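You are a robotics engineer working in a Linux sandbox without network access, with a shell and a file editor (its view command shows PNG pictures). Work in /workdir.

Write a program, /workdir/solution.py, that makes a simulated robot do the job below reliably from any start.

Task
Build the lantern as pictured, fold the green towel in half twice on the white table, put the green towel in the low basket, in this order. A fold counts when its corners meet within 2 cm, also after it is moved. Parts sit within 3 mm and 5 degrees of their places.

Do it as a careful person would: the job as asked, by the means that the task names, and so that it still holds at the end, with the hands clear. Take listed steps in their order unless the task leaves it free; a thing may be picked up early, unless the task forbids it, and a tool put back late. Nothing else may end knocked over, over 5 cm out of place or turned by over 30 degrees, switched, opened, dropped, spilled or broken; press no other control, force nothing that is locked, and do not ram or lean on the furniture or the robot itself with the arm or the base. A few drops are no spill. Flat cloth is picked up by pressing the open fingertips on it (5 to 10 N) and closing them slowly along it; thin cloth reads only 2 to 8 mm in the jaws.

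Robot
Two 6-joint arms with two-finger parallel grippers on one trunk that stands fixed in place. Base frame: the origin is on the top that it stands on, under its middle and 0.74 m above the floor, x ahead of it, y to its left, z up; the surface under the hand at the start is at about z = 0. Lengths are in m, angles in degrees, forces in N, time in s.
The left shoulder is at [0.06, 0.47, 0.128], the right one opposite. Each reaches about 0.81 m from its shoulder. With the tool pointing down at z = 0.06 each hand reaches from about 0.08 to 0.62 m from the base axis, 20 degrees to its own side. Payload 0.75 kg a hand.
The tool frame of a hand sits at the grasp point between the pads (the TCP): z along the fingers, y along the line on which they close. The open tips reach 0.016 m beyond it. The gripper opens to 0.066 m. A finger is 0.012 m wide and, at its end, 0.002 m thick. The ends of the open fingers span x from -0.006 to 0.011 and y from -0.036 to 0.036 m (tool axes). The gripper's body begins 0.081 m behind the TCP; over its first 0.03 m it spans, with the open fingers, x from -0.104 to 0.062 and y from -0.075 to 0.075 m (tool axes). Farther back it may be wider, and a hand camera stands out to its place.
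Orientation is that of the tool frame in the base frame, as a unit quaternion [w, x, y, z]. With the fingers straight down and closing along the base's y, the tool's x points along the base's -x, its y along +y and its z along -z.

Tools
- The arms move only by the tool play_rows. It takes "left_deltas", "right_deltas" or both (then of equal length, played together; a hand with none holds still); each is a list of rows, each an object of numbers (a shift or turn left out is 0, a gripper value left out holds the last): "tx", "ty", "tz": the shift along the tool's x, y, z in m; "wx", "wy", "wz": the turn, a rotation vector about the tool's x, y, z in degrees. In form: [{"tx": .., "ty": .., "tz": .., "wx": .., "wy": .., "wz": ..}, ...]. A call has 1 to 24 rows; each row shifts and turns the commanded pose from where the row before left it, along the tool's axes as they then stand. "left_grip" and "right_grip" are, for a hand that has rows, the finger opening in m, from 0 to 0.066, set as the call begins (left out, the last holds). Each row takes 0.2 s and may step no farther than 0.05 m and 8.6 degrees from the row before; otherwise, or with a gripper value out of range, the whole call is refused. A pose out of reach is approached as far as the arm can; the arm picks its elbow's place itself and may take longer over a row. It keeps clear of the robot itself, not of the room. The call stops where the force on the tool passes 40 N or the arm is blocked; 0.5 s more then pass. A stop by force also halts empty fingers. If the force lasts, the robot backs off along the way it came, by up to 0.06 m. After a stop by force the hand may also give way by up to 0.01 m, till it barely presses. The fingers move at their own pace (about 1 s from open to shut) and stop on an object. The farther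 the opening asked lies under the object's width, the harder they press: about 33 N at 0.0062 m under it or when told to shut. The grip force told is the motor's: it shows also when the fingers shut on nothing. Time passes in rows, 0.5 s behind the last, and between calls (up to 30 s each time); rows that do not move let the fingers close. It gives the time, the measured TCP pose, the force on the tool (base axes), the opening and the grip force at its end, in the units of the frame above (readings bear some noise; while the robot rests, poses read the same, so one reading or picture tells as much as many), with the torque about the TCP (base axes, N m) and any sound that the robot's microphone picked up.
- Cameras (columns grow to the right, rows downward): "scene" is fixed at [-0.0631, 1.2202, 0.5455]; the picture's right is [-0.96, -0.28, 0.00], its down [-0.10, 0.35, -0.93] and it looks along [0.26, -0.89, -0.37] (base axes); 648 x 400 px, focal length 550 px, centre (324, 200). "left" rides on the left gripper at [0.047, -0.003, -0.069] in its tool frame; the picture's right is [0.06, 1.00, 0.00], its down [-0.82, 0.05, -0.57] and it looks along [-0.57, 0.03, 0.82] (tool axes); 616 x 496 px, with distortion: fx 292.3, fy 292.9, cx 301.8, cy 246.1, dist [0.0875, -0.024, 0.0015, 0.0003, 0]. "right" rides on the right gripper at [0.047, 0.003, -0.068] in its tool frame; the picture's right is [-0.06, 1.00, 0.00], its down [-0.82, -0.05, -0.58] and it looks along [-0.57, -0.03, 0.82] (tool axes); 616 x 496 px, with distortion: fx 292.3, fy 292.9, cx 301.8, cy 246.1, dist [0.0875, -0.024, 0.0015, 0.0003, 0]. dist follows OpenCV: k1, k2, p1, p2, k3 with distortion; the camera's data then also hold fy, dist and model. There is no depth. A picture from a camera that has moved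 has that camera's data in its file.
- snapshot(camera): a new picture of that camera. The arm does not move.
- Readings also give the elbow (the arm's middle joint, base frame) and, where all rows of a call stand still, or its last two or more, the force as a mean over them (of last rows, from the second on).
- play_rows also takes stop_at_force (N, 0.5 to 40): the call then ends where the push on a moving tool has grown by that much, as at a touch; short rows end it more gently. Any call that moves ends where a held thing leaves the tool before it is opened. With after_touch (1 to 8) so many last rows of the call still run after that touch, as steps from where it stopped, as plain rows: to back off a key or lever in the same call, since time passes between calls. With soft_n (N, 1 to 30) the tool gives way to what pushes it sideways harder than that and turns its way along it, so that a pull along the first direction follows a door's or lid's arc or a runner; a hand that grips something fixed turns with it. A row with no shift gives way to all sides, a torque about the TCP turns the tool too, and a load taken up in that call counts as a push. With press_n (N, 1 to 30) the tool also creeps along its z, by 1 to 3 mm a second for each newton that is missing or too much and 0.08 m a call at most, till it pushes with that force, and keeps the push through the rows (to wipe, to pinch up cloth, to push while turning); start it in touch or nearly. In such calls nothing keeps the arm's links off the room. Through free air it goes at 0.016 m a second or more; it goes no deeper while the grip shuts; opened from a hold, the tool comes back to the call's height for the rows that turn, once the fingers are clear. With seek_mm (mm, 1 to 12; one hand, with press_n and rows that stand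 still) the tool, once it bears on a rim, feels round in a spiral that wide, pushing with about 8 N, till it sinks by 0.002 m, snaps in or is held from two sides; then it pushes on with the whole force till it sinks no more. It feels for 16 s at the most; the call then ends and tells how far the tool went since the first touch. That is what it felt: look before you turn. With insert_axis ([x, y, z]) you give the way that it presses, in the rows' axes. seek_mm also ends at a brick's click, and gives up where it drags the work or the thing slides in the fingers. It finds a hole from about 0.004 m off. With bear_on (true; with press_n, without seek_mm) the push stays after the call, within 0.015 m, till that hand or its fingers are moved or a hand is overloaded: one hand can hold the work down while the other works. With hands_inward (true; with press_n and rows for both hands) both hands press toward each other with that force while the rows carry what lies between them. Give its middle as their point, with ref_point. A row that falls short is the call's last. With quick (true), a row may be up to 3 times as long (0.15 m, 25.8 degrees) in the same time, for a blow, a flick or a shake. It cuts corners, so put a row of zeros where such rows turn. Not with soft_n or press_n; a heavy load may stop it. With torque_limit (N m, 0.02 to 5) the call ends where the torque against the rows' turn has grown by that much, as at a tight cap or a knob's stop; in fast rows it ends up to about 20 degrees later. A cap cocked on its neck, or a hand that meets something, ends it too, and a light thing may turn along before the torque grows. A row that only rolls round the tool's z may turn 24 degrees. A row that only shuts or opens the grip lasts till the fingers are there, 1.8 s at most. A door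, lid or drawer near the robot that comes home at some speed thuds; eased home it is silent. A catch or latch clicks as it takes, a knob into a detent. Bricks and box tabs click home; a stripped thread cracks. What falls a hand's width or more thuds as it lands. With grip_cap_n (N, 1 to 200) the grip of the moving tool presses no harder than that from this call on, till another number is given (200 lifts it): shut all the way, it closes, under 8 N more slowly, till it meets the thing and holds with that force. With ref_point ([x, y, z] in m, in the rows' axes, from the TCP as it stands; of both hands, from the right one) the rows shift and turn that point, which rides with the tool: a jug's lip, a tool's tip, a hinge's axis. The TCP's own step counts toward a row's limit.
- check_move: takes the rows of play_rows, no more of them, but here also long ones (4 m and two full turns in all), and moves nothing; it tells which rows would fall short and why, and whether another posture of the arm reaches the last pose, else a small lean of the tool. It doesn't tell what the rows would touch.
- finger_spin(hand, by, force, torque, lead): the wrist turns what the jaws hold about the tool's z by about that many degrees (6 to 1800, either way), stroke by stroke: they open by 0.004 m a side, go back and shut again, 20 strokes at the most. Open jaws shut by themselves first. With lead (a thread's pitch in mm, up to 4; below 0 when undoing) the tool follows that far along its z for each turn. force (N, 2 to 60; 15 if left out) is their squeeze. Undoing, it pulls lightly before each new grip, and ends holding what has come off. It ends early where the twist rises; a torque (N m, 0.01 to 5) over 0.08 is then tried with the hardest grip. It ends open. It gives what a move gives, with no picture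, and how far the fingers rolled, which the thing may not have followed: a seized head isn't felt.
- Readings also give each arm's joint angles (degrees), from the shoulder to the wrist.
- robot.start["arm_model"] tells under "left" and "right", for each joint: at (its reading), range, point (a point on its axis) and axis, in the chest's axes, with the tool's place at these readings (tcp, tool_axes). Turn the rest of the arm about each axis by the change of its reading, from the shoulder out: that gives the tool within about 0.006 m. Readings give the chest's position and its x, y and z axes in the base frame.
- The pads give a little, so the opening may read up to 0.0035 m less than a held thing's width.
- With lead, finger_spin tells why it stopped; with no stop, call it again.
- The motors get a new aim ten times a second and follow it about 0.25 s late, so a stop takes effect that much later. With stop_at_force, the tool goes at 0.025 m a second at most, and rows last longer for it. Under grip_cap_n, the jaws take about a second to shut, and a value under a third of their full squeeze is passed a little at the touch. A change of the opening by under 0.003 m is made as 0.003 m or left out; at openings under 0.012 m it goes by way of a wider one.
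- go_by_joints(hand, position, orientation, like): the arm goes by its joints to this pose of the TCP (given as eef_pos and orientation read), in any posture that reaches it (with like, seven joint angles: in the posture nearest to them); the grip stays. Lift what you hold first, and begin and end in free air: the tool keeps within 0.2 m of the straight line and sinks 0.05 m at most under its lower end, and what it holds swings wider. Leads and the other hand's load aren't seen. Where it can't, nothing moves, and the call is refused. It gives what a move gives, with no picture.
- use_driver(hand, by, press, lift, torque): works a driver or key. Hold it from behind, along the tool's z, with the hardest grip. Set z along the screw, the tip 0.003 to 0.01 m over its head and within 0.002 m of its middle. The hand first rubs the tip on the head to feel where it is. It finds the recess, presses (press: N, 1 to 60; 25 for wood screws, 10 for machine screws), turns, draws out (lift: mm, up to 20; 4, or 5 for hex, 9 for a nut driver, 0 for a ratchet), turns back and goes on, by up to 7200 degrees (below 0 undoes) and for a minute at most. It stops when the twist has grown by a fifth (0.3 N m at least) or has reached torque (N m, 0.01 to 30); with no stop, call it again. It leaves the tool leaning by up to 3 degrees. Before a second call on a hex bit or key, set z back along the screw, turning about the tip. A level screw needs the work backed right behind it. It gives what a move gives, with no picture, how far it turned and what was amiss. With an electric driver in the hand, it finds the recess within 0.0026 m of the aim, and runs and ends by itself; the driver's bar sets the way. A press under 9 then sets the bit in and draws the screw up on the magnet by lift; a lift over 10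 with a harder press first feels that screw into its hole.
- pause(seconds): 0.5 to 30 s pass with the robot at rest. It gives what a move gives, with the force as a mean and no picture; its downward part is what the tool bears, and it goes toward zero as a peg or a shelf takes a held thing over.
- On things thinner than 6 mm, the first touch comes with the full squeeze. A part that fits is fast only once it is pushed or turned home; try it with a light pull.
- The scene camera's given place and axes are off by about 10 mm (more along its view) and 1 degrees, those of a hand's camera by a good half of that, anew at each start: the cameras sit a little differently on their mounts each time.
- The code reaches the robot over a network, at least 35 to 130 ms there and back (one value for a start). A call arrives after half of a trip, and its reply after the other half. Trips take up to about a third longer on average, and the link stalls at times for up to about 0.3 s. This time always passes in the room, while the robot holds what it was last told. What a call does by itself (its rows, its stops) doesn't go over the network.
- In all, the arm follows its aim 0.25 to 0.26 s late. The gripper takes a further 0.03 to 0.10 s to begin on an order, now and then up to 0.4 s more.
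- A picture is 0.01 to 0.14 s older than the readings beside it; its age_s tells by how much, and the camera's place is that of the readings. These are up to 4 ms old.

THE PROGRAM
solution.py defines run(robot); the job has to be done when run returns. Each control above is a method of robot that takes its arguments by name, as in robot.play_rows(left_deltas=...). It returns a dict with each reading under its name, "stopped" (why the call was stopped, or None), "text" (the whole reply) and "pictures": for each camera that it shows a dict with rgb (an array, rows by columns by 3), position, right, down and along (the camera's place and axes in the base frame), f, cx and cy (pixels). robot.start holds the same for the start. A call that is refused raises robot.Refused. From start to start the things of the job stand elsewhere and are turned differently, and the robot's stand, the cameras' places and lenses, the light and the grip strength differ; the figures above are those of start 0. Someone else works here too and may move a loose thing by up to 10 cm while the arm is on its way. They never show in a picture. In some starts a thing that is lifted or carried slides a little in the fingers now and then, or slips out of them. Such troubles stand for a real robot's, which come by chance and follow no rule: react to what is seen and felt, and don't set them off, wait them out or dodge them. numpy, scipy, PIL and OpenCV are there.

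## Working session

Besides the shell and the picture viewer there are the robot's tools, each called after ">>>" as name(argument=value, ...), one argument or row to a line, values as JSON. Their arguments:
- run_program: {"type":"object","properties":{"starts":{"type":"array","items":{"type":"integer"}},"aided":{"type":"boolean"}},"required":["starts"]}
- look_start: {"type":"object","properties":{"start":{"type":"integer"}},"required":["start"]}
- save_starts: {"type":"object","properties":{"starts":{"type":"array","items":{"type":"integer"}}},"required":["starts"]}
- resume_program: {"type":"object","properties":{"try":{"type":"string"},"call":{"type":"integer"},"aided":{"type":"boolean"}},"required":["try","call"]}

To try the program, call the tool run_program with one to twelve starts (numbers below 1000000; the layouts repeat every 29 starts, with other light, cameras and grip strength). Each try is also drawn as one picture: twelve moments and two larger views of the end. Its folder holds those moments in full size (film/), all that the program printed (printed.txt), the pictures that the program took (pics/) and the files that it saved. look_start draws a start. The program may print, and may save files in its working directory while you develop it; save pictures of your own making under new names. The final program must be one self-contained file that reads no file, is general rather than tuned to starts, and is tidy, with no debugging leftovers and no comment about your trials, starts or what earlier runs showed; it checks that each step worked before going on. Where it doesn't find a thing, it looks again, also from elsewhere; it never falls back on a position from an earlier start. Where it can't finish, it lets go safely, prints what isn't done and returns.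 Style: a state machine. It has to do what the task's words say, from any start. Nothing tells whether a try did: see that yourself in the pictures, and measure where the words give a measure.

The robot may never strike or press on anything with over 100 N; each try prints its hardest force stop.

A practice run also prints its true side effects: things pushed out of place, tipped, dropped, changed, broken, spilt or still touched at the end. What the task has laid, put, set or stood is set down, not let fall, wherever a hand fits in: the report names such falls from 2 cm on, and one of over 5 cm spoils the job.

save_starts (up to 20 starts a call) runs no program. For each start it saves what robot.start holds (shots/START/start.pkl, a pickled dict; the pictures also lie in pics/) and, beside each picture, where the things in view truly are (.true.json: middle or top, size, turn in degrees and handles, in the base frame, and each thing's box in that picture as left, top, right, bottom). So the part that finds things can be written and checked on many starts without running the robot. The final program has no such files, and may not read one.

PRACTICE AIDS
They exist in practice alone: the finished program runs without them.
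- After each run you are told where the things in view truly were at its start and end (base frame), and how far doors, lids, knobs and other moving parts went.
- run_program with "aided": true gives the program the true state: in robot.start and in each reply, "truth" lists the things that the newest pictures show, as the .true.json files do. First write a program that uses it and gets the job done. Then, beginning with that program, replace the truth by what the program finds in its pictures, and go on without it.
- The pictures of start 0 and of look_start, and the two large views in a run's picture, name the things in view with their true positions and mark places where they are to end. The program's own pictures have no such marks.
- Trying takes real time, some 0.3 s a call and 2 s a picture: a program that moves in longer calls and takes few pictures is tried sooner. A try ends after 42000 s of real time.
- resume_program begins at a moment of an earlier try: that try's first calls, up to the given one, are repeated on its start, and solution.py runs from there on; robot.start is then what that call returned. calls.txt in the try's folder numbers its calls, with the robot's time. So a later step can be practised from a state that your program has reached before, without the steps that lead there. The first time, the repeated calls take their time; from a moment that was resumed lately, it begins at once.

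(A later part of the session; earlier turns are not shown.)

```bash
cd /workdir && ls && cat src/70_towel.py
```

```text
bak_src_18
bak_src_19
bak_src_20
bak_src_21
bak_src_22
bak_src_23
bak_src_24
bak_src_25
dev
final.sh
final_154.py
final_165.py
final_166.py
final_167.py
final_178.py
final_187.py
final_214.py
final_220.py
final_228.py
mk.sh
out
pics
runs
shots
solution.py
src
start0


# ---------------------------------------------------------------- handling the towel

LOOKOUTS = [(0.35, 0.1, 0.0), (0.35, -0.2, 0.0), (0.35, -0.45, 0.0), (0.35, 0.35, 0.0)]
# How far the towel may lie from its place, by the number of folds: ahead or back, to the left, to the right, turned.
LEEWAY = [(0.015, 0.015, 0.015, 8), (0.045, 0.025, 0.018, 12), (0.07, 0.14, 0.021, 25)]
LANDING = -0.02                            # how far to the right the left hand can lay an edge down while it leans back
INSET = 0.018                              # how far from its tip the fingers take a corner
CORNER_OPENING = 0.064
# How far the hands aim beyond their goals and beside them. The inner layers of the second fold come out longer
# than the outer ones; the first fold is laid aside by half of that, so that both pairs of corners share it.
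FIRST_AIM, SECOND_AIM = {"left": (0.019, 0.01), "right": (0.032, 0.015)}, {"left": (0.0235, -0.001)}
# The way of the lower fingertip in under the folded towel: the share of the depth, and how far beside the hold.
SLICE, SLICE_LEAN = [(-0.33, 0.105), (0.22, 0.055), (0.61, 0.022), (0.83, -0.008), (1.0, 0.006)], 42
# The way of the fingertips as they lay it in the basket: along it, share of the way across, height, lean, rows.
# The hand leans as the towel lands just as it did when it took it, so that the upper half keeps its length.
LAY = [(0.06, 0.1, 0.315, 30, 6), (0.135, 0.1, 0.222, 42, 7), (0.1, 0.15, 0.183, 42, 4), (0.028, 0.35, 0.107, 42, 6),
       (-0.03, 0.45, 0.055, 30, 5), (-0.065, 0.45, 0.038, 30, 4)]
OPEN_END, OPEN_SIDE = -1, 1                # the edges that meet at the corners of the folded towel
TUG_ASIDE = {OPEN_END: -0.022, OPEN_SIDE: 0.028}
TUG_LEAN, TUG_STROKE = 15, 0.014
EMPTY = 0.001                              # fingers that shut farther than this hold no cloth
HOLDING = {1: 0.002, 2: 0.004, 4: 0.0085}  # and farther than this, not all of so many layers
HANGING = 0.008                            # the same for four layers once they hang in them


def within_reach(arm, tips, R):
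    """The hand with its fingertips at a point, leaning away from the shoulder as far as that takes."""
    for lean in range(0, 61):
        pose = tips_at(tips, turned(direction(arm.bearing(tips) - 90) * lean) @ R)
        joints = arm.joints_for(pose)
        if joints is not None and joints[2] > 36:
            return pose
    raise Trouble(f"the {arm.side} hand cannot reach {tips.round(3)}")


def at_ease(arm, *poses):
    """Whether the arm reaches these poses with some way left in every joint."""
    joints = [arm.joints_for(pose, margin=4) for pose in poses]
    return all(q is not None and 36 < q[2] < 155 for q in joints)


def track(arm, stops):
    """Rows that take the fingertips through these (point, axes, number of rows)."""
    last, path = Pose(arm.target.outward(TIPS), arm.target.R), []
    for point, R, count in stops:
        goal = Pose(point, within_reach(arm, point, R).R)
        between = [last.toward(goal, (i + 1) / count) for i in range(count)]
        path += [arm.needs(within_reach(arm, pose.p, pose.R)) for pose in between]
        last = goal
    return path


def rise_angle(layers, opening):
    """The lean at which one fingertip stands on the table and the other on so many layers."""
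    return np.degrees(np.arcsin(min(0.5, (0.0035, 0.0055)[layers - 1] / max(opening, MM))))


def edge_at(rim, across):
    """How far inward the towel begins at a place beside a corner."""
    inward = rim[(np.abs(rim[:, 1] - across) < 0.008) & (np.abs(rim[:, 0]) < 0.02), 0]
    return inward.mean() - 0.001 if len(inward) else 0.0


class Pinch:
    """A hand's hold on an edge of the towel: the outer finger comes from beside it, the inner one from above."""

    def __init__(self, arm, inward, facing, aside=0.0, depth=0.04, opening=0.055):
        self.arm, self.inward, self.opening = arm, inward, opening
        self.along, self.across = direction(inward), direction(inward + 90)
        self.facing = facing               # where the camera looks, from the inward heading
        self.aside = aside                 # how far the hold is from the corner, along `across`
        self.depth = depth                 # and how far from the edge
        self.nod = 0.0

    def axes(self, lean, nod=0.0):
        """The hand with its fingertips leaning inward, and by `nod` the way that the camera looks."""
        return turned(-self.across * lean) @ hand_axes(self.inward + self.facing, nod)

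    def pose(self, tips, lean):
        return tips_at(tips, self.axes(lean, self.nod))

    def gape(self, opening, lean):
        """From between the fingertips to the tip of the inner finger."""
        jaws = self.axes(lean, self.nod)[:, 1]
        return jaws * np.sign(jaws @ self.along) * opening / 2


class Hands:
    """What the two hands can do with cloth: look at it, slide it, take it, carry it and let it go."""

    def __init__(self, rig, lantern):
        self.rig, self.left, self.right = rig, rig.left, rig.right
        self.lantern, self.basket = lantern, None
        self.paths, self.summit = {}, 0    # the carry under way, and the row from which it goes on rather than back

    def other(self, arm):
        return self.right if arm is self.left else self.left

    def nearer_arm(self, point):
        return self.left if point[1] > 0 else self.right

    def room(self, arm, pose, opening=OPEN):
        """How far the hand in this pose stays from the other hand, the lantern, the trunk, the basket and the table's back."""
        points, others = pose.outward(hand_hull(opening)), self.other(arm).target.outward(hand_hull(0.0))
        posts = np.array([(*self.lantern[:2], FOOT.radius, SEAT[CROWN] + CROWN.height), (0, 0, 0.05, 0.5)])
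        return min(np.linalg.norm(points[:, None] - others, axis=2).min() - 0.025, clearance(points, posts),
                   self.basket.clearance(points) - 0.004, (0.545 + 0.3 * points[:, 2] - points[:, 0]).min())

    def reach(self, arm, pose):
        """Goes to a pose over the lantern and the basket, or just over the towel if it is near."""
        arm.travel(pose, 0.07 if length((arm.target.p - pose.p)[:2]) < 0.08 else 0.15, OPEN)

    def park(self, arm):
        bearing = -35 if arm is self.left else 35
        pose = Pose(at_height(arm.shoulder + direction(bearing) * 0.2, 0.22), hand_axes(bearing))
        if length(arm.target.p - pose.p) > 0.02:
            arm.travel(pose, 0.15, OPEN)

    def camera_over(self, arm, spot, yaw, height, lean=0):
        """The hand with its camera at this height and the spot in the part of the picture that the fingers leave free."""
        for lean in range(lean, 50, 2):
            R = hand_axes(yaw, lean)
            eye = at_height(spot, height) - direction(yaw) * height * np.tan(np.radians(lean + 14))
            pose = Pose(eye - R @ arm.mount.p, R)
            if arm.reaches(pose) and arm.needs(pose)[2] > 34:
                return pose
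        raise Trouble(f"the {arm.side} hand cannot look at {spot.round(3)}")

    def look_at(self, spot):
        arm = self.nearer_arm(spot)
        self.park(self.other(arm))
        arm.travel(self.camera_over(arm, spot, arm.bearing(spot), 0.32), 0.15, OPEN)
        return arm.look()

    def inspect(self, arm, corner):
        """A close view of a corner of the towel."""
        ways = []
        for aside in (0, -20, 20, -40, 40, -60, 60):
            for lean in (14, 6):
                try:
                    pose = self.camera_over(arm, corner.tip, corner.inward + aside, 0.165, lean)
                except Trouble:
                    continue
                ways += [pose] if self.room(arm, pose) > 0.015 else []
        self.reach(arm, ways[0] if ways else self.camera_over(arm, corner.tip, arm.bearing(corner.tip), 0.2))
        return arm.look()

    def settle(self, arm, point, R, opening=None):
        """Brings the fingertips to rest at a point in free air, from above."""
        for attempt in range(5):
            arm.play(arm.ease_down(tips_at(point, R), 0.005), opening)
            if length(arm.tips - point) < 0.0012:
                break

    def touch(self, arm, point, R, opening=None, deepest=0.016):
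        """Lowers the fingertips till they bear on something at this point or not far below it; gives their height."""
        lag = 0.002 * max(1.0, length((point - arm.shoulder)[:2]) / 0.39) ** 2     # less than this is the joints' friction
        self.settle(arm, point + UP * 0.013, R, opening)
        for height in point[2] + np.arange(0.003, -deepest, -0.0015):
            arm.move(tips_at(at_height(point, height), R), step=0.003, free=False)
            if arm.tips[2] > height + lag:
                return arm.tips[2]
        raise Trouble("the fingers find nothing to rest on")

    def slide(self, grip, goal, turn, layers):
        """Slides and turns the towel by pressing the open fingertips on it."""
        def poses(yaw, lean, z):
            return [tips_at(at_height(grip + (goal - grip) * share, z), hand_axes(yaw + turn * share, lean))
                    for share in np.linspace(0, 1, 7)]

        ways = [(lean + abs(wrapped(yaw + turn / 2 - arm.bearing(grip))) / 10, arm, yaw, lean)
                for arm in (self.left, self.right) for yaw in heading(goal - grip) + np.array([0, 180]) for lean in range(0, 46, 3)
                if at_ease(arm, *poses(yaw, lean, 0.0), *poses(yaw, lean, 0.06))]
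        if not ways:
            raise Trouble("the towel is out of reach")
        _, arm, yaw, lean = min(ways, key=lambda way: way[0])
        self.park(self.other(arm))
        self.reach(arm, poses(yaw, lean, 0.06)[0])
        height = self.touch(arm, at_height(grip, layers * LAYER), hand_axes(yaw, lean)) - 0.0035
        arm.move(*poses(yaw, lean, height), step=0.008, free=False)
        note("slid", arm.side, lean, grip / MM, (goal - grip) / MM, turn, (arm.tips - goal) / MM, arm.force)
        arm.move(arm.target.shifted(UP * 0.05), step=0.01)

    def way_to(self, arm, corner):
        """The hand's axes for a corner: the fingers close across it, and lean only along it."""
        ways = []
        for half_turn in (0, 180):
            for skew in range(-15, 16, 5):
                for lean in range(-21, 46, 3):
                    poses = [tips_at(corner.inset(INSET) + UP * z, hand_axes(corner.inward + half_turn + skew, lean)) for z in (0, 0.05)]
                    if at_ease(arm, *poses):
                        room = min(0.02, *(self.room(arm, pose, CORNER_OPENING) for pose in poses))
                        awkward = abs(lean) * (2 if lean < 0 else 1) + 1.5 * abs(skew) + half_turn / 10 + abs(arm.needs(poses[0])[5]) / 10
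                        ways += [(awkward - 2 * room / MM, poses[0].R)] if room > 0 else []
        if not ways:
            raise Trouble("a corner of the towel is out of reach")
        return min(ways, key=lambda way: way[0])[1]

    def hover(self, arm, point, R):
        """Brings the fingertips down to a point, and no lower, as they begin to shut: that makes the arm sink a little."""
        aim = point
        for attempt in range(3):
            self.settle(arm, point + UP * 0.0145, R, CORNER_OPENING)
            arm.move(tips_at(aim, R), step=0.002, free=False)
            arm.hold_still(2, grip=CORNER_OPENING - 0.008)
            note("hover", (arm.tips - point) / MM)
            if arm.tips[2] > point[2] - 0.0018:
                break
            aim = aim + UP * (point[2] - arm.tips[2]) / 2

    def take(self, arm, corner, below=0):
        """Takes a corner from above: one that lies within the towel, or one with so many layers right under it."""
        for attempt in range(2):
            R = self.way_to(arm, corner)
            self.reach(arm, tips_at(corner.inset(INSET) + UP * 0.05, R))
            guess, corner = corner, find_corner(arm.look(), corner, 0.04)
            if corner is None:
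                raise Trouble("a corner of the towel is not where it was")
            if length(corner.tip - guess.tip) < 0.025 and abs(wrapped(corner.inward - guess.inward)) < 15:
                break
        place, beside = corner.inset(INSET), at_height(corner.inset(-0.025), 0)
        under = self.touch(arm, beside if below else at_height(place, LAYER), R, CORNER_OPENING) + below * LAYER
        for height in under + np.arange(0.0055, -0.003, -0.0014):      # the fingers shut just clear of the cloth below
            self.hover(arm, at_height(place, height), R)
            at = arm.tips - at_height(place, under)
            arm.hold_still(5, grip=0)
            note("take", arm.side, "touch", under / MM, "shut", at / MM, (arm.tips[2] - under) / MM, "lean", 180 - Pose(R=R).tilt(), "w", arm.opening / MM)
            if arm.opening > HOLDING[1]:
                return corner
        raise Trouble("the fingers have missed the towel")

    def sight_edge(self, pinch, corner, layers, stations):
        """Looks closely at the edge beside a corner, with a nod that suits these (inward, across, lean) of the fingertips.
        Gives a frame at the corner, with x inward, and the towel's rim in it."""
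        arm, height = pinch.arm, level((layers + 1) // 2)
        frame = Pose(at_height(corner.tip, 0), about_z(pinch.inward))

        def poses(nod):
            lookout = frame.outward(np.array([0.01, np.clip(pinch.aside, -0.02, 0.02), 0])) - pinch.axes(0, max(nod, 0))[:, 2] * 0.08
            places = [(lookout, 4 * layers)] + [(frame.outward(np.array([x, y, 0])), tilt) for x, y, tilt in stations]
            return [tips_at(place, pinch.axes(tilt, nod)) for place, tilt in places]

        for attempt in range(2):
            nods = [nod for nod in range(-30, 31, 3) if at_ease(arm, *poses(nod))]
            if not nods:
                raise Trouble("an edge of the towel is out of reach")
            pinch.nod = min(nods, key=abs)
            self.reach(arm, poses(pinch.nod)[0])
            view = arm.look()
            guess, corner = corner, find_corner(view, Corner(at_height(corner.tip, height), corner.inward), 0.035, uppermost=False)
            if corner is None:
                raise Trouble("a corner of the towel is not where it was")
            frame = Pose(at_height(corner.tip, 0), frame.R)
            if length((corner.tip - guess.tip)[:2]) < 0.025:
                break
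        return frame, frame.inward(np.pad(Spread([view], height).rim, ((0, 0), (0, 1))))

    def straddle(self, pinch, corner, layers):
        """Sets the open fingers astride the edge beside a corner and presses them down."""
        arm, lean = pinch.arm, rise_angle(layers, pinch.opening)
        scooping = [(pinch.depth, pinch.aside, rise_angle(layers, 0))] if layers > 1 else []
< truncated lines 292-413 >
...re()
                self.size = self.size or spread.depth * spread.width
                self.folds = int(np.clip(round(np.log2(self.size / (spread.depth * spread.width))), 0, 2))
                self.open_corner = Corner(spread.corners[0].tip, spread.turn + 45)
                note("spread", self.folds, spread.area * 1e4, spread.middle[:2] / MM, spread.turn, *[c.tip[:2] / MM for c in spread.corners])
                return spread
            if spread.area > 0.01:
                crowd = (np.linalg.norm(spread.unseen[:, None] - spread.unseen, axis=2) < 0.1).sum(1)
                spots.insert(0, at_height(spread.unseen[crowd.argmax()], 0))
        raise Trouble("the towel is not wholly in sight")

    def flaps(self):
        """The corners that lie turned over on the open towel, each with the place where it belongs."""
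        flaps = [(self.spread.flap(corner), corner.tip) for corner in self.spread.corners]
        return [(flap, place) for flap, place in flaps if flap]

    def turn_back(self, corners, below=0):
        """Each hand takes a corner and lays it out flat at its place."""
        stops = {}
        for arm, (corner, place) in corners.items():
            start = self.hands.take(arm, corner, below).tip
            way, half, R = unit(at_height(place - start, 0)), length(place - start) / 2, arm.target.R
            stops[arm] = [(at_height(start + way * (half - 0.015), max(half - 0.025, 0.035)), R, 6 + 3 * below),
                          (at_height(place - way * min(0.065, 0.8 * half), 0.035), turned(np.cross(UP, way) * 15) @ R, 7 + 3 * below)]
        self.hands.carry(stops, 1)
        self.hands.release(*stops)

    def open_flap(self):
        corner, place = self.flaps()[-1]
        arm = self.hands.nearer_arm(0.7 * corner.tip + 0.3 * place)
        self.hands.park(self.hands.other(arm))
        self.turn_back({arm: (corner, place)})

    def open_fold(self):
        spread = self.spread
        back = direction(spread.turn) * 2 * spread.depth if self.folds == 1 else direction(spread.turn + 90) * 2 * spread.width
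        self.turn_back({arm: (top, top.tip + back + unit(back) * 0.04) for arm, top in self.tops.items()}, self.folds)

    def place(self):
        """The middle and the turn that the towel should have for the next step: in reach, clear of the basket and the lantern."""
        basket, half = self.hands.basket, self.spread.width / 2
        rim = basket.frame.outward(np.array([[-1, 1, 0], [1, 1, 0]]) * [basket.LENGTH / 2, basket.WIDTH / 2, 0])[:, 1].max()
        right_end = max(min((-0.16, -0.16, -0.11)[self.folds], self.hands.lantern[1] - 0.11 - 2 * half), rim + 0.155)
        if self.folds == 0 and right_end + 2 * half > self.left.shoulder[1] - 0.07:      # the left hand needs room before its own arm
            return np.array([0.335, right_end + half, 0.0]), -5
        return np.array([(0.325, 0.275, 0.275)[self.folds], right_end + half, 0.0]), 0

    def out_of_place(self):
        (place, slant), (along, leftward, rightward, turn) = self.place(), LEEWAY[self.folds]
        off = place - self.spread.middle
        return abs(off[0]) > along or not -leftward < off[1] < rightward or abs(slant - self.spread.turn) > turn

    def slide(self):
        (place, slant), middle = self.place(), self.spread.middle
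        way, turn = place - middle, slant - self.spread.turn
        if length(way) < 0.03 and abs(turn) > 5:                   # it is turned by drawing one end aside
            way = direction(self.spread.turn + 90) * np.sign(way[1])
        grip = middle if self.folds == 2 else self.spread.leading_spot(way, 0.038)
        self.hands.slide(grip, place + about_z(turn) @ (grip - middle), turn, 2 ** self.folds)
        self.spread.middle = place

    def fold(self, pinches, goals, span, aim, lean):
        """Lifts the pinched edge upright, sights the goals of its corners again and lays it down on them."""
        hands, layers = self.hands, 2 ** self.folds
        arms, rows = [pinch.arm for pinch in pinches], int(span / 0.035)
        note("shut", *[arm.opening / MM for arm in arms]); tr(self, '')
        if any(arm.opening < HOLDING[layers] for arm in arms):
            raise Trouble("the fingers have missed the towel")
        self.goals = dict(zip(arms, goals))

        def stop(pinch, height, lean, rows, back=0.0, nod=0.0):
            """The fingertips with so much of the cloth hanging from them, the rest lying where it belongs."""
            height, (beyond, beside) = min(height, span / 2 - pinch.depth), aim[pinch.arm.side]
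            place = (at_height(self.goals[pinch.arm].tip, height + 0.002 + 0.006 * layers) + pinch.across * (pinch.aside + beside)
                     + pinch.along * (beyond - pinch.depth - height - back))
            return place, pinch.axes(lean, nod), rows

        def lift(pinch):
            """The way up. For the second fold it draws the rest of the towel along to where its goal is to lie."""
            start = at_height(pinch.arm.tips, 0.025) + pinch.along * 0.015, pinch.arm.target.R, 3
            if self.folds == 0:
                return [start, stop(pinch, span, 12, rows, 0.01)]
            taut, R, _ = stop(pinch, span, 12, rows, 0.112)
            return [start, (taut + pinch.across * 0.02, R, rows), stop(pinch, span, 12, 4, 0.01, -12)]

        def sight_goal(pinch):
            """The cloth in the jaws may hide the goal or pass for it; in doubt the hand turns aside and looks again."""
            expected = self.goals[pinch.arm]

            def stray(corner):
                return abs((corner.tip - expected.tip) @ pinch.across) if corner else np.inf

            seen = find_corner(pinch.arm.look(), expected, 0.04 + 0.02 * self.folds, uppermost=False)
            if self.folds and stray(seen) > 0.007:
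                hands.carry({pinch.arm: [stop(pinch, span, 2, 2, 0.01, -12)]}, 0, free=True)
                seen = min(seen, find_corner(pinch.arm.look(), expected, 0.06, uppermost=False), key=stray)
            note("goal", pinch.arm.side, ((seen or expected).tip - expected.tip)[:2] / MM)
            return seen or expected

        def landing(pinch):
            """The way down, on which the hand leans back as far as the robot's body lets it."""
            for back in range(lean, 9, -4):
                place, R, _ = last = stop(pinch, 0.015 + 0.005 * layers, -back, 5)
                if not pinch.arm.meets_robot(*(within_reach(pinch.arm, place + pinch.along * 0.005 + shift, R) for shift in (0, away))):
                    break
            note("landing", back)
            return [stop(pinch, span, 10, 2), stop(pinch, 0.05, -0.6 * back, rows), last]

        away = pinches[0].along * 0.04 + UP * 0.035
        hands.carry({pinch.arm: lift(pinch) for pinch in pinches}, 3, free=True)
        for pinch in pinches:
            self.goals[pinch.arm] = sight_goal(pinch)
            if self.folds:                 # with no pleat in the jaws, the corners come down nearer to the fingers
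                pinch.aside -= np.interp(pinch.arm.opening, (0.005, 0.0058), (0.009, 0.0))
        hands.carry({pinch.arm: landing(pinch) for pinch in pinches}, 0)
        hands.release(*arms, opening=0.03, away=away)

    def fold_once(self):
        near_right, far_right, far_left, near_left = self.spread.corners
        inward, arms = self.spread.turn + 180, (self.right, self.left)
        pinches = [Pinch(self.right, inward, -90, -0.018, opening=0.045), Pinch(self.left, inward, 90, 0.018, opening=0.045)]
        for pinch, corner in zip(pinches, (far_right, far_left)):
            self.hands.straddle(pinch, corner, 1)
        self.rig.play({arm: [None] * 5 for arm in arms}, dict.fromkeys(arms, 0), free=False)
        for pinch in pinches:              # any other hold than on a plain pleat leaves less of the edge beyond the jaws
            pinch.depth -= np.interp(pinch.arm.opening, (0.003, 0.004, 0.008), (0.005, 0.0, 0.004))
        goals = [Corner(goal.tip - direction(inward) * 0.015, goal.inward) for goal in (near_right, near_left)]
        self.fold(pinches, goals, self.spread.depth, FIRST_AIM, 35)

    def fold_twice(self):
        near_right, _, _, near_left = self.spread.corners
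        pinch = Pinch(self.left, self.spread.turn - 90, 90, 0.05, 0.043, 0.049)
        self.hands.park(self.right)
        self.hands.straddle(pinch, near_left, 2)
        self.hands.scoop(pinch)
        goal = Corner(near_right.tip - pinch.along * np.clip(LANDING - near_right.tip[1], 0, 0.17), near_right.inward)
        self.fold([pinch], [goal], self.spread.width, SECOND_AIM, 28)

    def corners_meet(self, tolerance):
        """Whether the uppermost corners lie on those below; one that doesn't show is taken to lie where it was sighted."""
        near_right, _, _, near_left = self.spread.corners
        corners = {self.right: near_right, self.left: near_left} if self.folds == 1 else {self.left: near_right}
        self.hands.park(self.right)
        gaps, self.tops = [], {}
        for arm, corner in corners.items():
            highest, lowest = (Corner(at_height(corner.tip, level(layers)), corner.inward) for layers in (2 * self.folds, 1))
            view = self.hands.inspect(arm, highest)
            fallen_short = self.folds == 1 and find_corner(view, Corner(highest.inset(0.1), corner.inward), 0.07)
            top = fallen_short or find_corner(view, highest, 0.035) or find_corner(view, highest, 0.07)
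            outline = find_corner(view, lowest, 0.035, uppermost=False) or find_corner(view, lowest, 0.07, uppermost=False)
            if top is None or outline is None:
                raise Trouble("a corner of the fold is not to be seen")
            self.tops[arm], goal = top, self.goals.get(arm, outline)
            gaps += [length((top.tip - lower.tip)[:2]) for lower in (outline, goal)]
            self.overhang = (goal.tip - outline.tip) @ direction(self.spread.turn + 90)
            note("misfit", arm.side, (top.tip - outline.tip)[:2] / MM, (top.tip - goal.tip)[:2] / MM)
        juts_out = self.folds == 2 and (goal.tip - top.tip) @ direction(self.spread.turn) > 0.017     # no tug draws it back
        if max(gaps) > tolerance or juts_out:
            return False
        self.goals, self.ledges = {}, {}
        return True

    def even_up(self, edge, allowed, floor=0.0):
        """Draws the uppermost layer out if it ends too far short of the others, as long as that helps; tells whether it did."""
        top = floor + level(2 ** self.folds)
        pinch = Pinch(self.right, self.open_corner.inward - 45 * edge, 90 * edge, TUG_ASIDE[edge], opening=0.032)
        self.hands.park(self.left)
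        frame, rim = self.hands.sight_edge(pinch, self.open_corner, 4, [(0.02, pinch.aside, TUG_LEAN)])
        self.spread.middle = self.spread.middle + at_height(frame.p - self.open_corner.tip, 0)
        self.open_corner.tip = frame.p
        ledge = ledge_width(self.right.look(), frame, edge, top)
        note("ledge", ledge / MM)
        self.ledges.setdefault(edge, []).append(ledge)
        in_vain = np.sum(np.diff(self.ledges[edge]) > -0.0015)
        if ledge < allowed or in_vain > (1 if ledge > 0.018 else 0):
            return False
        inward = edge_at(rim, pinch.aside) + max(0.005, ledge - 0.02) + 0.006 * in_vain
        self.hands.tug(pinch, frame.outward(np.array([inward, pinch.aside, top - 0.007])))
        return True

    def pick_up(self):
        """Takes all four layers by their open end, beside the corners, and lifts them till they hang free."""
        hands, arm, corner, self.ledges = self.hands, self.right, self.open_corner, {}
        self.pinch = pinch = Pinch(arm, self.spread.turn + 90, -90, -0.032, np.clip(0.04 + self.overhang, 0.038, 0.05))
        hands.slice_under(pinch, corner)
        note("shut", arm.opening / MM); tr(self, '')
        if arm.opening < HOLDING[4]:
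            raise Trouble("the fingers have not caught all layers")
        start = arm.tips

        def lift(*stops, free=True):
            hands.carry({arm: [(at_height(start, z) + pinch.along * inward, pinch.axes(lean, pinch.nod), rows)
                               for inward, z, lean, rows in stops]}, len(stops), free)

        lift((0.025, 0.075, 30, 5), (0.068, 0.13, 24, 5))
        strip = corner.tip + pinch.along * 0.043 - pinch.across * 0.05
        green, _, valid = cloth_from_above(arm.look(), Chart(strip - (0.03, 0.012, 0), strip + (0.03, 0.012, 0), 0.002), level(1))
        note("left behind", (green * valid).sum() / valid.sum() * 100, valid.mean() * 100)
        left_behind = (green * valid).sum() > 0.65 * valid.sum()
        if left_behind:                    # the rising fold has pushed that layer aside
            start = start + pinch.across * 0.008
        if left_behind or arm.opening < HANGING:
            lift((0.035, 0.075, 30, 5), (0.0, start[2] + 0.003, SLICE_LEAN, 5), free=False)
            self.overhang = max(self.overhang, 0.0) + 0.005
            raise Trouble("the lowest layer is not in the hold")
        lift((0.075, 0.22, 12, 4), (0.075, 0.33, 12, 4))

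    def lay_in(self):
        """Sights the basket again, lets the towel's lower end down at its far end and draws the rest toward the near end."""
        hands, arm = self.hands, self.right
        centred = self.spread.depth / 2 + self.pinch.aside

        def over_basket(x, y, z, lean, rows):
            point, axes = hands.basket.frame.outward(np.array([x, y, z])), Pinch(arm, hands.basket.turn, -90).axes
            lean = next((less for less in range(lean, 0, -3) if at_ease(arm, tips_at(point, axes(less)))), 12)
            return point, axes(lean), rows

        known = hands.basket
        for x, y, rows in ((0.0, 0.13, 16), (0.08, 0.06, 4), (-0.08, 0.06, 5)):
            hands.carry({arm: [over_basket(x, y, 0.33, 12, rows)]}, 0, free=True)
            seen = find_basket([arm.look()], hands.basket.middle, 3, known.turn + np.arange(-30, 31, 1.5))
            if seen and length(seen.middle - known.middle) < 0.015:
                hands.basket = known
                break
            hands.basket = seen or hands.basket
        self.layer_lost = arm.opening < HANGING - 0.0006
        stops = [over_basket(x, centred * share, z, lean, rows) for x, share, z, lean, rows in LAY]
        note("lean", *[180 - Pose(R=R).tilt() for _, R, _ in stops])
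        hands.carry({arm: stops}, 0); tr(self, '')
        hands.release(arm, away=-arm.target.R[:, 2] * 0.07)

    def lies_in_basket(self):
        basket = self.hands.basket
        spread = Spread([self.hands.look_at(basket.middle + direction(basket.turn) * end) for end in (-0.1, 0.04)], 0.025)
        note("inside", spread.area * 1e4, basket.overstep(np.pad(spread.rim, ((0, 0), (0, 1)))) / MM)
        if spread.area < 0.02 or basket.overstep(np.pad(spread.rim, ((0, 0), (0, 1)))) > 0.008:
            return False
        self.open_corner = Corner(spread.measure().corners[3].tip, spread.turn - 45)
        return True
```

```bash
cd /workdir && cat src/90_job.py && ls runs 2>/dev/null | tail -30
```

```text
# ---------------------------------------------------------------- the job

class Job:
    """The state machine. Each state does one step and names the next; trouble leads to its fallback state."""

    FALLBACK = {"survey": "survey", "place_foot": "put_back", "pick_part": "put_back", "stand_part_up": "put_back",
                "fit_part": "put_back", "check_part": "put_back", "put_back": "put_back", "find_basket": "find_basket",
                "even_first_fold": "fold_twice", "even_end": "even_side", "even_side": "pick_up_towel",
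                "check_basket": "finish", "even_in_basket": "finish"}
    SETBACKS, ATTEMPTS = 16, 10            # allowed for one part or one fold; and how often the towel is handled for a fold
    TOLERANCE = {1: 0.023, 2: 0.045}       # how far apart the corners of a fresh fold may seem to lie
    MEETING = 0.02                         # and how far in the end

    def __init__(self, robot):
        self.rig = Rig(robot)
        self.lantern, self.towel = Lantern(self.rig), None
        self.state, self.setbacks, self.attempts = "survey", 0, 0
        self.parts = list(PARTS)           # still to be put in place
        self.carried = False               # whether the part in turn has been over the lantern
        self.good_folds, self.in_basket = 0, False

    def step(self):
        try:
            self.state = getattr(self, self.state)()
        except (Trouble, self.rig.robot.Refused) as trouble:
            print(f"{self.state}: {trouble}")
            note("TROUBLE", trouble)
            grave = isinstance(trouble, Jam) or self.state in ("survey", "check_fold")      # more of the same seldom helps
            self.setbacks += 5 if grave else 1
            if self.state == "finish":
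                self.state = None
            else:
                self.state = self.FALLBACK.get(self.state, "let_go") if self.setbacks <= self.SETBACKS else "finish"

    def park(self, arm, bearing):
        arm.travel(Pose(at_height(arm.shoulder + direction(bearing) * 0.24, 0.24), hand_axes(bearing)), 0.2, OPEN)

    def survey(self):
        self.park(self.rig.right, 40)
        self.lantern.survey(-2 * self.setbacks)
        self.park(self.rig.left, 0)
        self.lantern.calibrate_other_arm(self.rig.right)
        self.park(self.rig.right, 40)
        return "place_foot"

    def next_part(self):
        self.parts.pop(0)
        self.setbacks, self.carried = 0, False
        return "pick_part" if self.parts else "find_basket"

    def place_foot(self):
        site = self.lantern.site()
        if length((site - self.lantern.places[FOOT])[:2]) > 0.01:
            self.lantern.pick(FOOT)
            self.lantern.set_down(FOOT, site)
            if not self.lantern.find_foot(self.rig.left.look(), 0.006):
                raise Trouble("the foot does not stand where it was set down")
        return self.next_part()

    def pick_part(self):
        self.lantern.pick(self.parts[0])
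        return "stand_part_up" if is_lying(Pose(R=self.lantern.tilt)) else "fit_part"

    def stand_part_up(self):
        self.lantern.set_down(self.parts[0], self.lantern.stood_at)
        return "pick_part"

    def fit_part(self):
        self.carried = True
        self.lantern.fit(self.parts[0])
        return "check_part"

    def check_part(self):
        self.carried = False
        if not self.lantern.is_seated(self.parts[0]):
            raise Trouble(f"the {self.parts[0].name} does not sit in its place")
        self.lantern.accept(self.parts[0])
        return self.next_part()

    def put_back(self):
        fallen = self.lantern.part_lost or self.carried and not self.lantern.is_holding()
        self.lantern.put_back(self.parts[0])
        self.carried, self.lantern.part_lost = fallen, False
        if self.lantern.foot_lost:
            self.lantern.look_for(FOOT)
        if self.parts[0] is FOOT:
            return "place_foot"
        return "check_part" if fallen else "pick_part"

    def find_basket(self):
        self.towel = self.towel or Towel(self.rig, self.lantern.places[FOOT])
        self.towel.find_basket()
        return "look_at_towel"

    def look_at_towel(self):
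        towel = self.towel
        towel.look_over()
        if self.good_folds == 2 and towel.hands.basket.overstep(towel.spread.middle[None]) < 0:
            return "check_basket"
        self.good_folds = min(self.good_folds, towel.folds)
        if towel.folds > self.good_folds:
            return "check_fold"
        if towel.folds == 0 and towel.flaps():
            return "open_flap"
        return "slide_towel" if towel.out_of_place() else ("fold_once", "even_first_fold", "even_end")[towel.folds]

    def attempt(self, action):
        """Does something to the towel, unless that has been tried too often."""
        self.attempts += 1
        if self.attempts > self.ATTEMPTS:
            self.setbacks = self.SETBACKS
            raise Trouble("the towel does not do as it should")
        action()

    def open_flap(self):
        self.attempt(self.towel.open_flap)
        return "look_at_towel"

    def slide_towel(self):
        self.attempt(self.towel.slide)
        return "look_at_towel"

    def fold_once(self):
        self.attempt(self.towel.fold_once)
        return "look_at_towel"

    def fold_twice(self):
        self.attempt(self.towel.fold_twice)
        return "look_at_towel"

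    def check_fold(self):
        if not self.towel.corners_meet(self.TOLERANCE[self.towel.folds]):
            print("check_fold: the corners do not meet")
            return "open_fold"
        self.good_folds, self.setbacks, self.attempts = self.towel.folds, 0, 0
        return "slide_towel" if self.towel.out_of_place() else ("even_first_fold", "even_end")[self.good_folds - 1]

    def open_fold(self):
        self.attempt(self.towel.open_fold)
        return "look_at_towel"

    def even_first_fold(self):
        return "even_first_fold" if self.towel.even_up(OPEN_SIDE, 0.0075) else "fold_twice"

    def even_end(self):
        return "even_end" if self.towel.even_up(OPEN_END, 0.0135) else "even_side"

    def even_side(self):
        if self.towel.even_up(OPEN_SIDE, 0.0075):
            return "even_side"
        return "slide_towel" if self.towel.out_of_place() else "pick_up_towel"

    def pick_up_towel(self):
        self.attempt(self.towel.pick_up)
        return "lay_in_basket"

    def lay_in_basket(self):
        self.towel.lay_in()
        return "check_basket"

    def check_basket(self):
        self.in_basket = self.towel.lies_in_basket()
        return "even_in_basket" if self.in_basket else "finish"

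    def even_in_basket(self):
        return "even_in_basket" if self.towel.even_up(OPEN_END, 0.0175, Basket.FLOOR) else "finish"

    def let_go(self):
        self.towel.hands.let_go()
        return "find_basket" if self.good_folds == 2 else "look_at_towel"

    def finish(self):
        """Frees both hands, takes them out of the way and tells what is left undone."""
        undone = [f"the lantern's {shape.name} is not in its place" for shape in self.parts]
        undone += ["the towel is not folded twice"] * (self.good_folds < 2) + ["the towel is not in the basket"] * (not self.in_basket)
        if self.in_basket and (self.towel.layer_lost or self.towel.ledges.get(OPEN_END, [np.inf])[-1] > self.MEETING):
            undone.append("the corners of the towel are not seen to meet")
        print("Not done: " + "; ".join(undone) if undone else "Done.")
        if self.towel:
            self.towel.hands.let_go()
        elif self.lantern.held is not None:
            self.lantern.put_back(self.parts[0])
        self.park(self.rig.left, -20)
        self.park(self.rig.right, 20)


def run(robot):
    job = Job(robot)
    while job.state:
        job.step()
228_start419
228_start420
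228_start421
228_start422
228_start423
228_start424
228_start425
228_start426
228_start427
229_start425
230_start1025
230_start1034
230_start329
230_start345
230_start423
230_start425
231_start1025
232_start329
233_start428
233_start429
233_start430
233_start431
233_start432
233_start433
233_start434
233_start435
233_start436
233_start437
233_start438
233_start439
```

```bash
cd /workdir && sed -n 288,416p src/70_towel.py
```

```text
            self.narrow(pinch.arm, opening, pinch.pose(pin + UP * lift - pinch.gape(opening or 0.006, lean), lean), 0.007)

    def slice_under(self, pinch, corner):
        """Draws the outer fingertip along the edge and in under all four layers; then the inner one comes down on them."""
        arm, way = pinch.arm, [(share * pinch.depth, pinch.aside - beside) for share, beside in SLICE]
        frame, rim = self.sight_edge(pinch, corner, 4, [(x + 0.02, y, SLICE_LEAN) for x, y in way])
        places = [frame.outward(np.array([x + edge_at(rim, y), y, 0])) for x, y in way]

        def outer_tip_at(place, opening=pinch.opening):
            return pinch.pose(place + pinch.gape(opening, SLICE_LEAN), SLICE_LEAN)

        start = outer_tip_at(places[0])
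        if self.basket.clearance(start.outward(hand_hull(pinch.opening))) < 0.005:
            raise Trouble("the basket is in the hand's way")
        arm.play(arm.line(start.shifted(UP * 0.025)), pinch.opening)
        table = UP * (self.touch(arm, start.outward(TIPS), start.R) - start.outward(TIPS)[2] - 0.001)
        note("pinch", arm.side, "depth", pinch.depth / MM, "edge", np.array([edge_at(rim, y) for x, y in way]) / MM, "nod", pinch.nod, "touch", table[2] / MM + 1)
        arm.move(*(outer_tip_at(place + table) for place in places), step=0.005, free=False)
        for opening in (0.035, 0.02, 0):
            self.narrow(arm, opening, outer_tip_at(places[-1] + table, opening or 0.012), 0.005)

    def tug(self, pinch, pin):
        """Draws the uppermost layer toward the edge: the outer fingertip pins those that stand out, the inner one drags it."""
        arm, narrower = pinch.arm, pinch.opening - TUG_STROKE
        start = pinch.pose(pin + pinch.gape(pinch.opening, TUG_LEAN), TUG_LEAN)
        in_basket = self.basket.overstep(pin[None]) < 0
        if in_basket and self.basket.overstep(start.outward(hand_hull(pinch.opening))) > 0:
            raise Trouble("the basket is in the hand's way")
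        arm.play(arm.line(start.shifted(UP * 0.035)), pinch.opening)
        self.touch(arm, start.outward(TIPS), start.R, deepest=0.0095 if in_basket else 0.016)    # wires let a fingertip sink in
        note("tips", (arm.target.p - start.p + pin) / MM, arm.force, "room", self.basket.overstep(start.outward(hand_hull(pinch.opening))) / MM)
        self.narrow(arm, narrower, arm.target.shifted(-pinch.gape(TUG_STROKE, TUG_LEAN)), 0.007)
        self.narrow(arm, narrower, arm.target.shifted(UP * 0.04 - pinch.along * 0.014), 0.005)

    def carry(self, stops, summit, free=False):
        """Moves the hands together through their stops; after so many of these there is no way back."""
        self.paths = {arm: [arm.aim] + track(arm, stops[arm]) for arm in stops}
        self.summit = sum(stop[2] for stop in next(iter(stops.values()))[:summit])
        note("room", *[min(self.room(a, a.true_pose(q), 0.005) for q in p[len(p) // 2:]) / MM for a, p in self.paths.items()])
        self.rig.play({arm: path[1:] for arm, path in self.paths.items()}, {}, free=free)
        note("carried", *[(arm.tips - stops[arm][-1][0]) / MM for arm in stops], *[arm.opening / MM for arm in stops])
        self.paths = {}

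    def release(self, *arms, opening=0.04, away=UP * 0.05):
        self.rig.play({arm: [None] * 4 for arm in arms}, {arm: opening for arm in arms}, free=False)
        self.rig.play({arm: track(arm, [(arm.target.outward(TIPS) + away, arm.target.R, 5)]) for arm in arms}, {})

    def let_go(self):
        """Ends a carry that was cut short, at its nearer end, and opens the hands there."""
        paths, self.paths = self.paths, {}
        if any(EMPTY < arm.opening < 0.03 for arm in paths):
            row = int(np.mean([np.abs(np.array(path) - arm.joints).sum(1).argmin() for arm, path in paths.items()]))
            self.rig.play({arm: path[row:] if row > self.summit else path[row:0:-1] for arm, path in paths.items()}, {}, free=False)
        for arm in (self.left, self.right):
            if EMPTY < arm.opening < 0.03 and arm.tips[2] > 0.1:
                arm.play(track(arm, [(at_height(arm.tips, 0.09), arm.target.R, 12)]), free=False)
            if arm.opening < 0.03 or arm.tips[2] < 0.03:
                self.release(arm, opening=max(0.04, arm.opening), away=-arm.target.R[:, 2] * 0.06)


class Towel:
    """The towel's part of the job. The first fold goes from far to near, the second from left to right."""

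    def __init__(self, rig, lantern):
        self.hands, self.left, self.right = Hands(rig, lantern), rig.left, rig.right
        self.rig = rig
        self.spread = None                 # the towel as last seen
        self.size = None                   # of the open towel
        self.folds = 0
        self.goals = {}                    # the corners on which each hand has laid its own
        self.tops = {}                     # and its own, as they were seen to lie there
        self.overhang = 0.0                # how far other layers stand out beyond the lowest
        self.open_corner = None            # where all four corners lie, when it is folded twice
        self.ledges = {}                   # how far the uppermost layer has been seen to end short at each edge
        self.pinch = None                  # the hold by which the folded towel is carried
        self.layer_lost = False            # whether a layer has slipped from it on the way

    def find_basket(self):
        hands, views = self.hands, []
        for spot in sorted(np.array(LOOKOUTS), key=lambda spot: spot[1]):
            views.append(hands.look_at(spot))
            basket = find_basket(views, spot, 3)
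            if basket:
                views += [hands.look_at(basket.middle + direction(basket.turn) * end) for end in (-0.12, 0.06)]
                basket = find_basket(views, basket.middle, 4, basket.turn + np.arange(-9, 9.1, 1))
            if basket:
                hands.basket = basket
                return
        raise Trouble("the basket is not in sight")

    def look_over(self):
        """Looks till the towel's whole outline has been seen, and tells from its size how often it is folded."""
        views, spots = [], ([self.spread.middle] if self.spread else []) + list(np.array(LOOKOUTS))
        while spots and len(views) < 10:
            views.append(self.hands.look_at(spots.pop(0)))
            spread = Spread(views, level(min(self.folds + 1, 2)))
            if spread.area > 0.01 and len(spread.unseen) < 8:
                self.spread = spread.measure()
                self.size = self.size or spread.depth * spread.width
                self.folds = int(np.clip(round(np.log2(self.size / (spread.depth * spread.width))), 0, 2))
                self.open_corner = Corner(spread.corners[0].tip, spread.turn + 45)
                note("spread", self.folds, spread.area * 1e4, spread.middle[:2] / MM, spread.turn, *[c.tip[:2] / MM for c in spread.corners])
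                return spread
            if spread.area > 0.01:
                crowd = (np.linalg.norm(spread.unseen[:, None] - spread.unseen, axis=2) < 0.1).sum(1)
                spots.insert(0, at_height(spread.unseen[crowd.argmax()], 0))
        raise Trouble("the towel is not wholly in sight")

    def flaps(self):
        """The corners that lie turned over on the open towel, each with the place where it belongs."""
        flaps = [(self.spread.flap(corner), corner.tip) for corner in self.spread.corners]
        return [(flap, place) for flap, place in flaps if flap]

    def turn_back(self, corners, below=0):
        """Each hand takes a corner and lays it out flat at its place."""
        stops = {}
        for arm, (corner, place) in corners.items():
            start = self.hands.take(arm, corner, below).tip
            way, half, R = unit(at_height(place - start, 0)), length(place - start) / 2, arm.target.R
            stops[arm] = [(at_height(start + way * (half - 0.015), max(half - 0.025, 0.035)), R, 6 + 3 * below),
                          (at_height(place - way * min(0.065, 0.8 * half), 0.035), turned(np.cross(UP, way) * 15) @ R, 7 + 3 * below)]
        self.hands.carry(stops, 1)
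        self.hands.release(*stops)

    def open_flap(self):
        corner, place = self.flaps()[-1]
        arm = self.hands.nearer_arm(0.7 * corner.tip + 0.3 * place)
        self.hands.park(self.hands.other(arm))
        self.turn_back({arm: (corner, place)})
```

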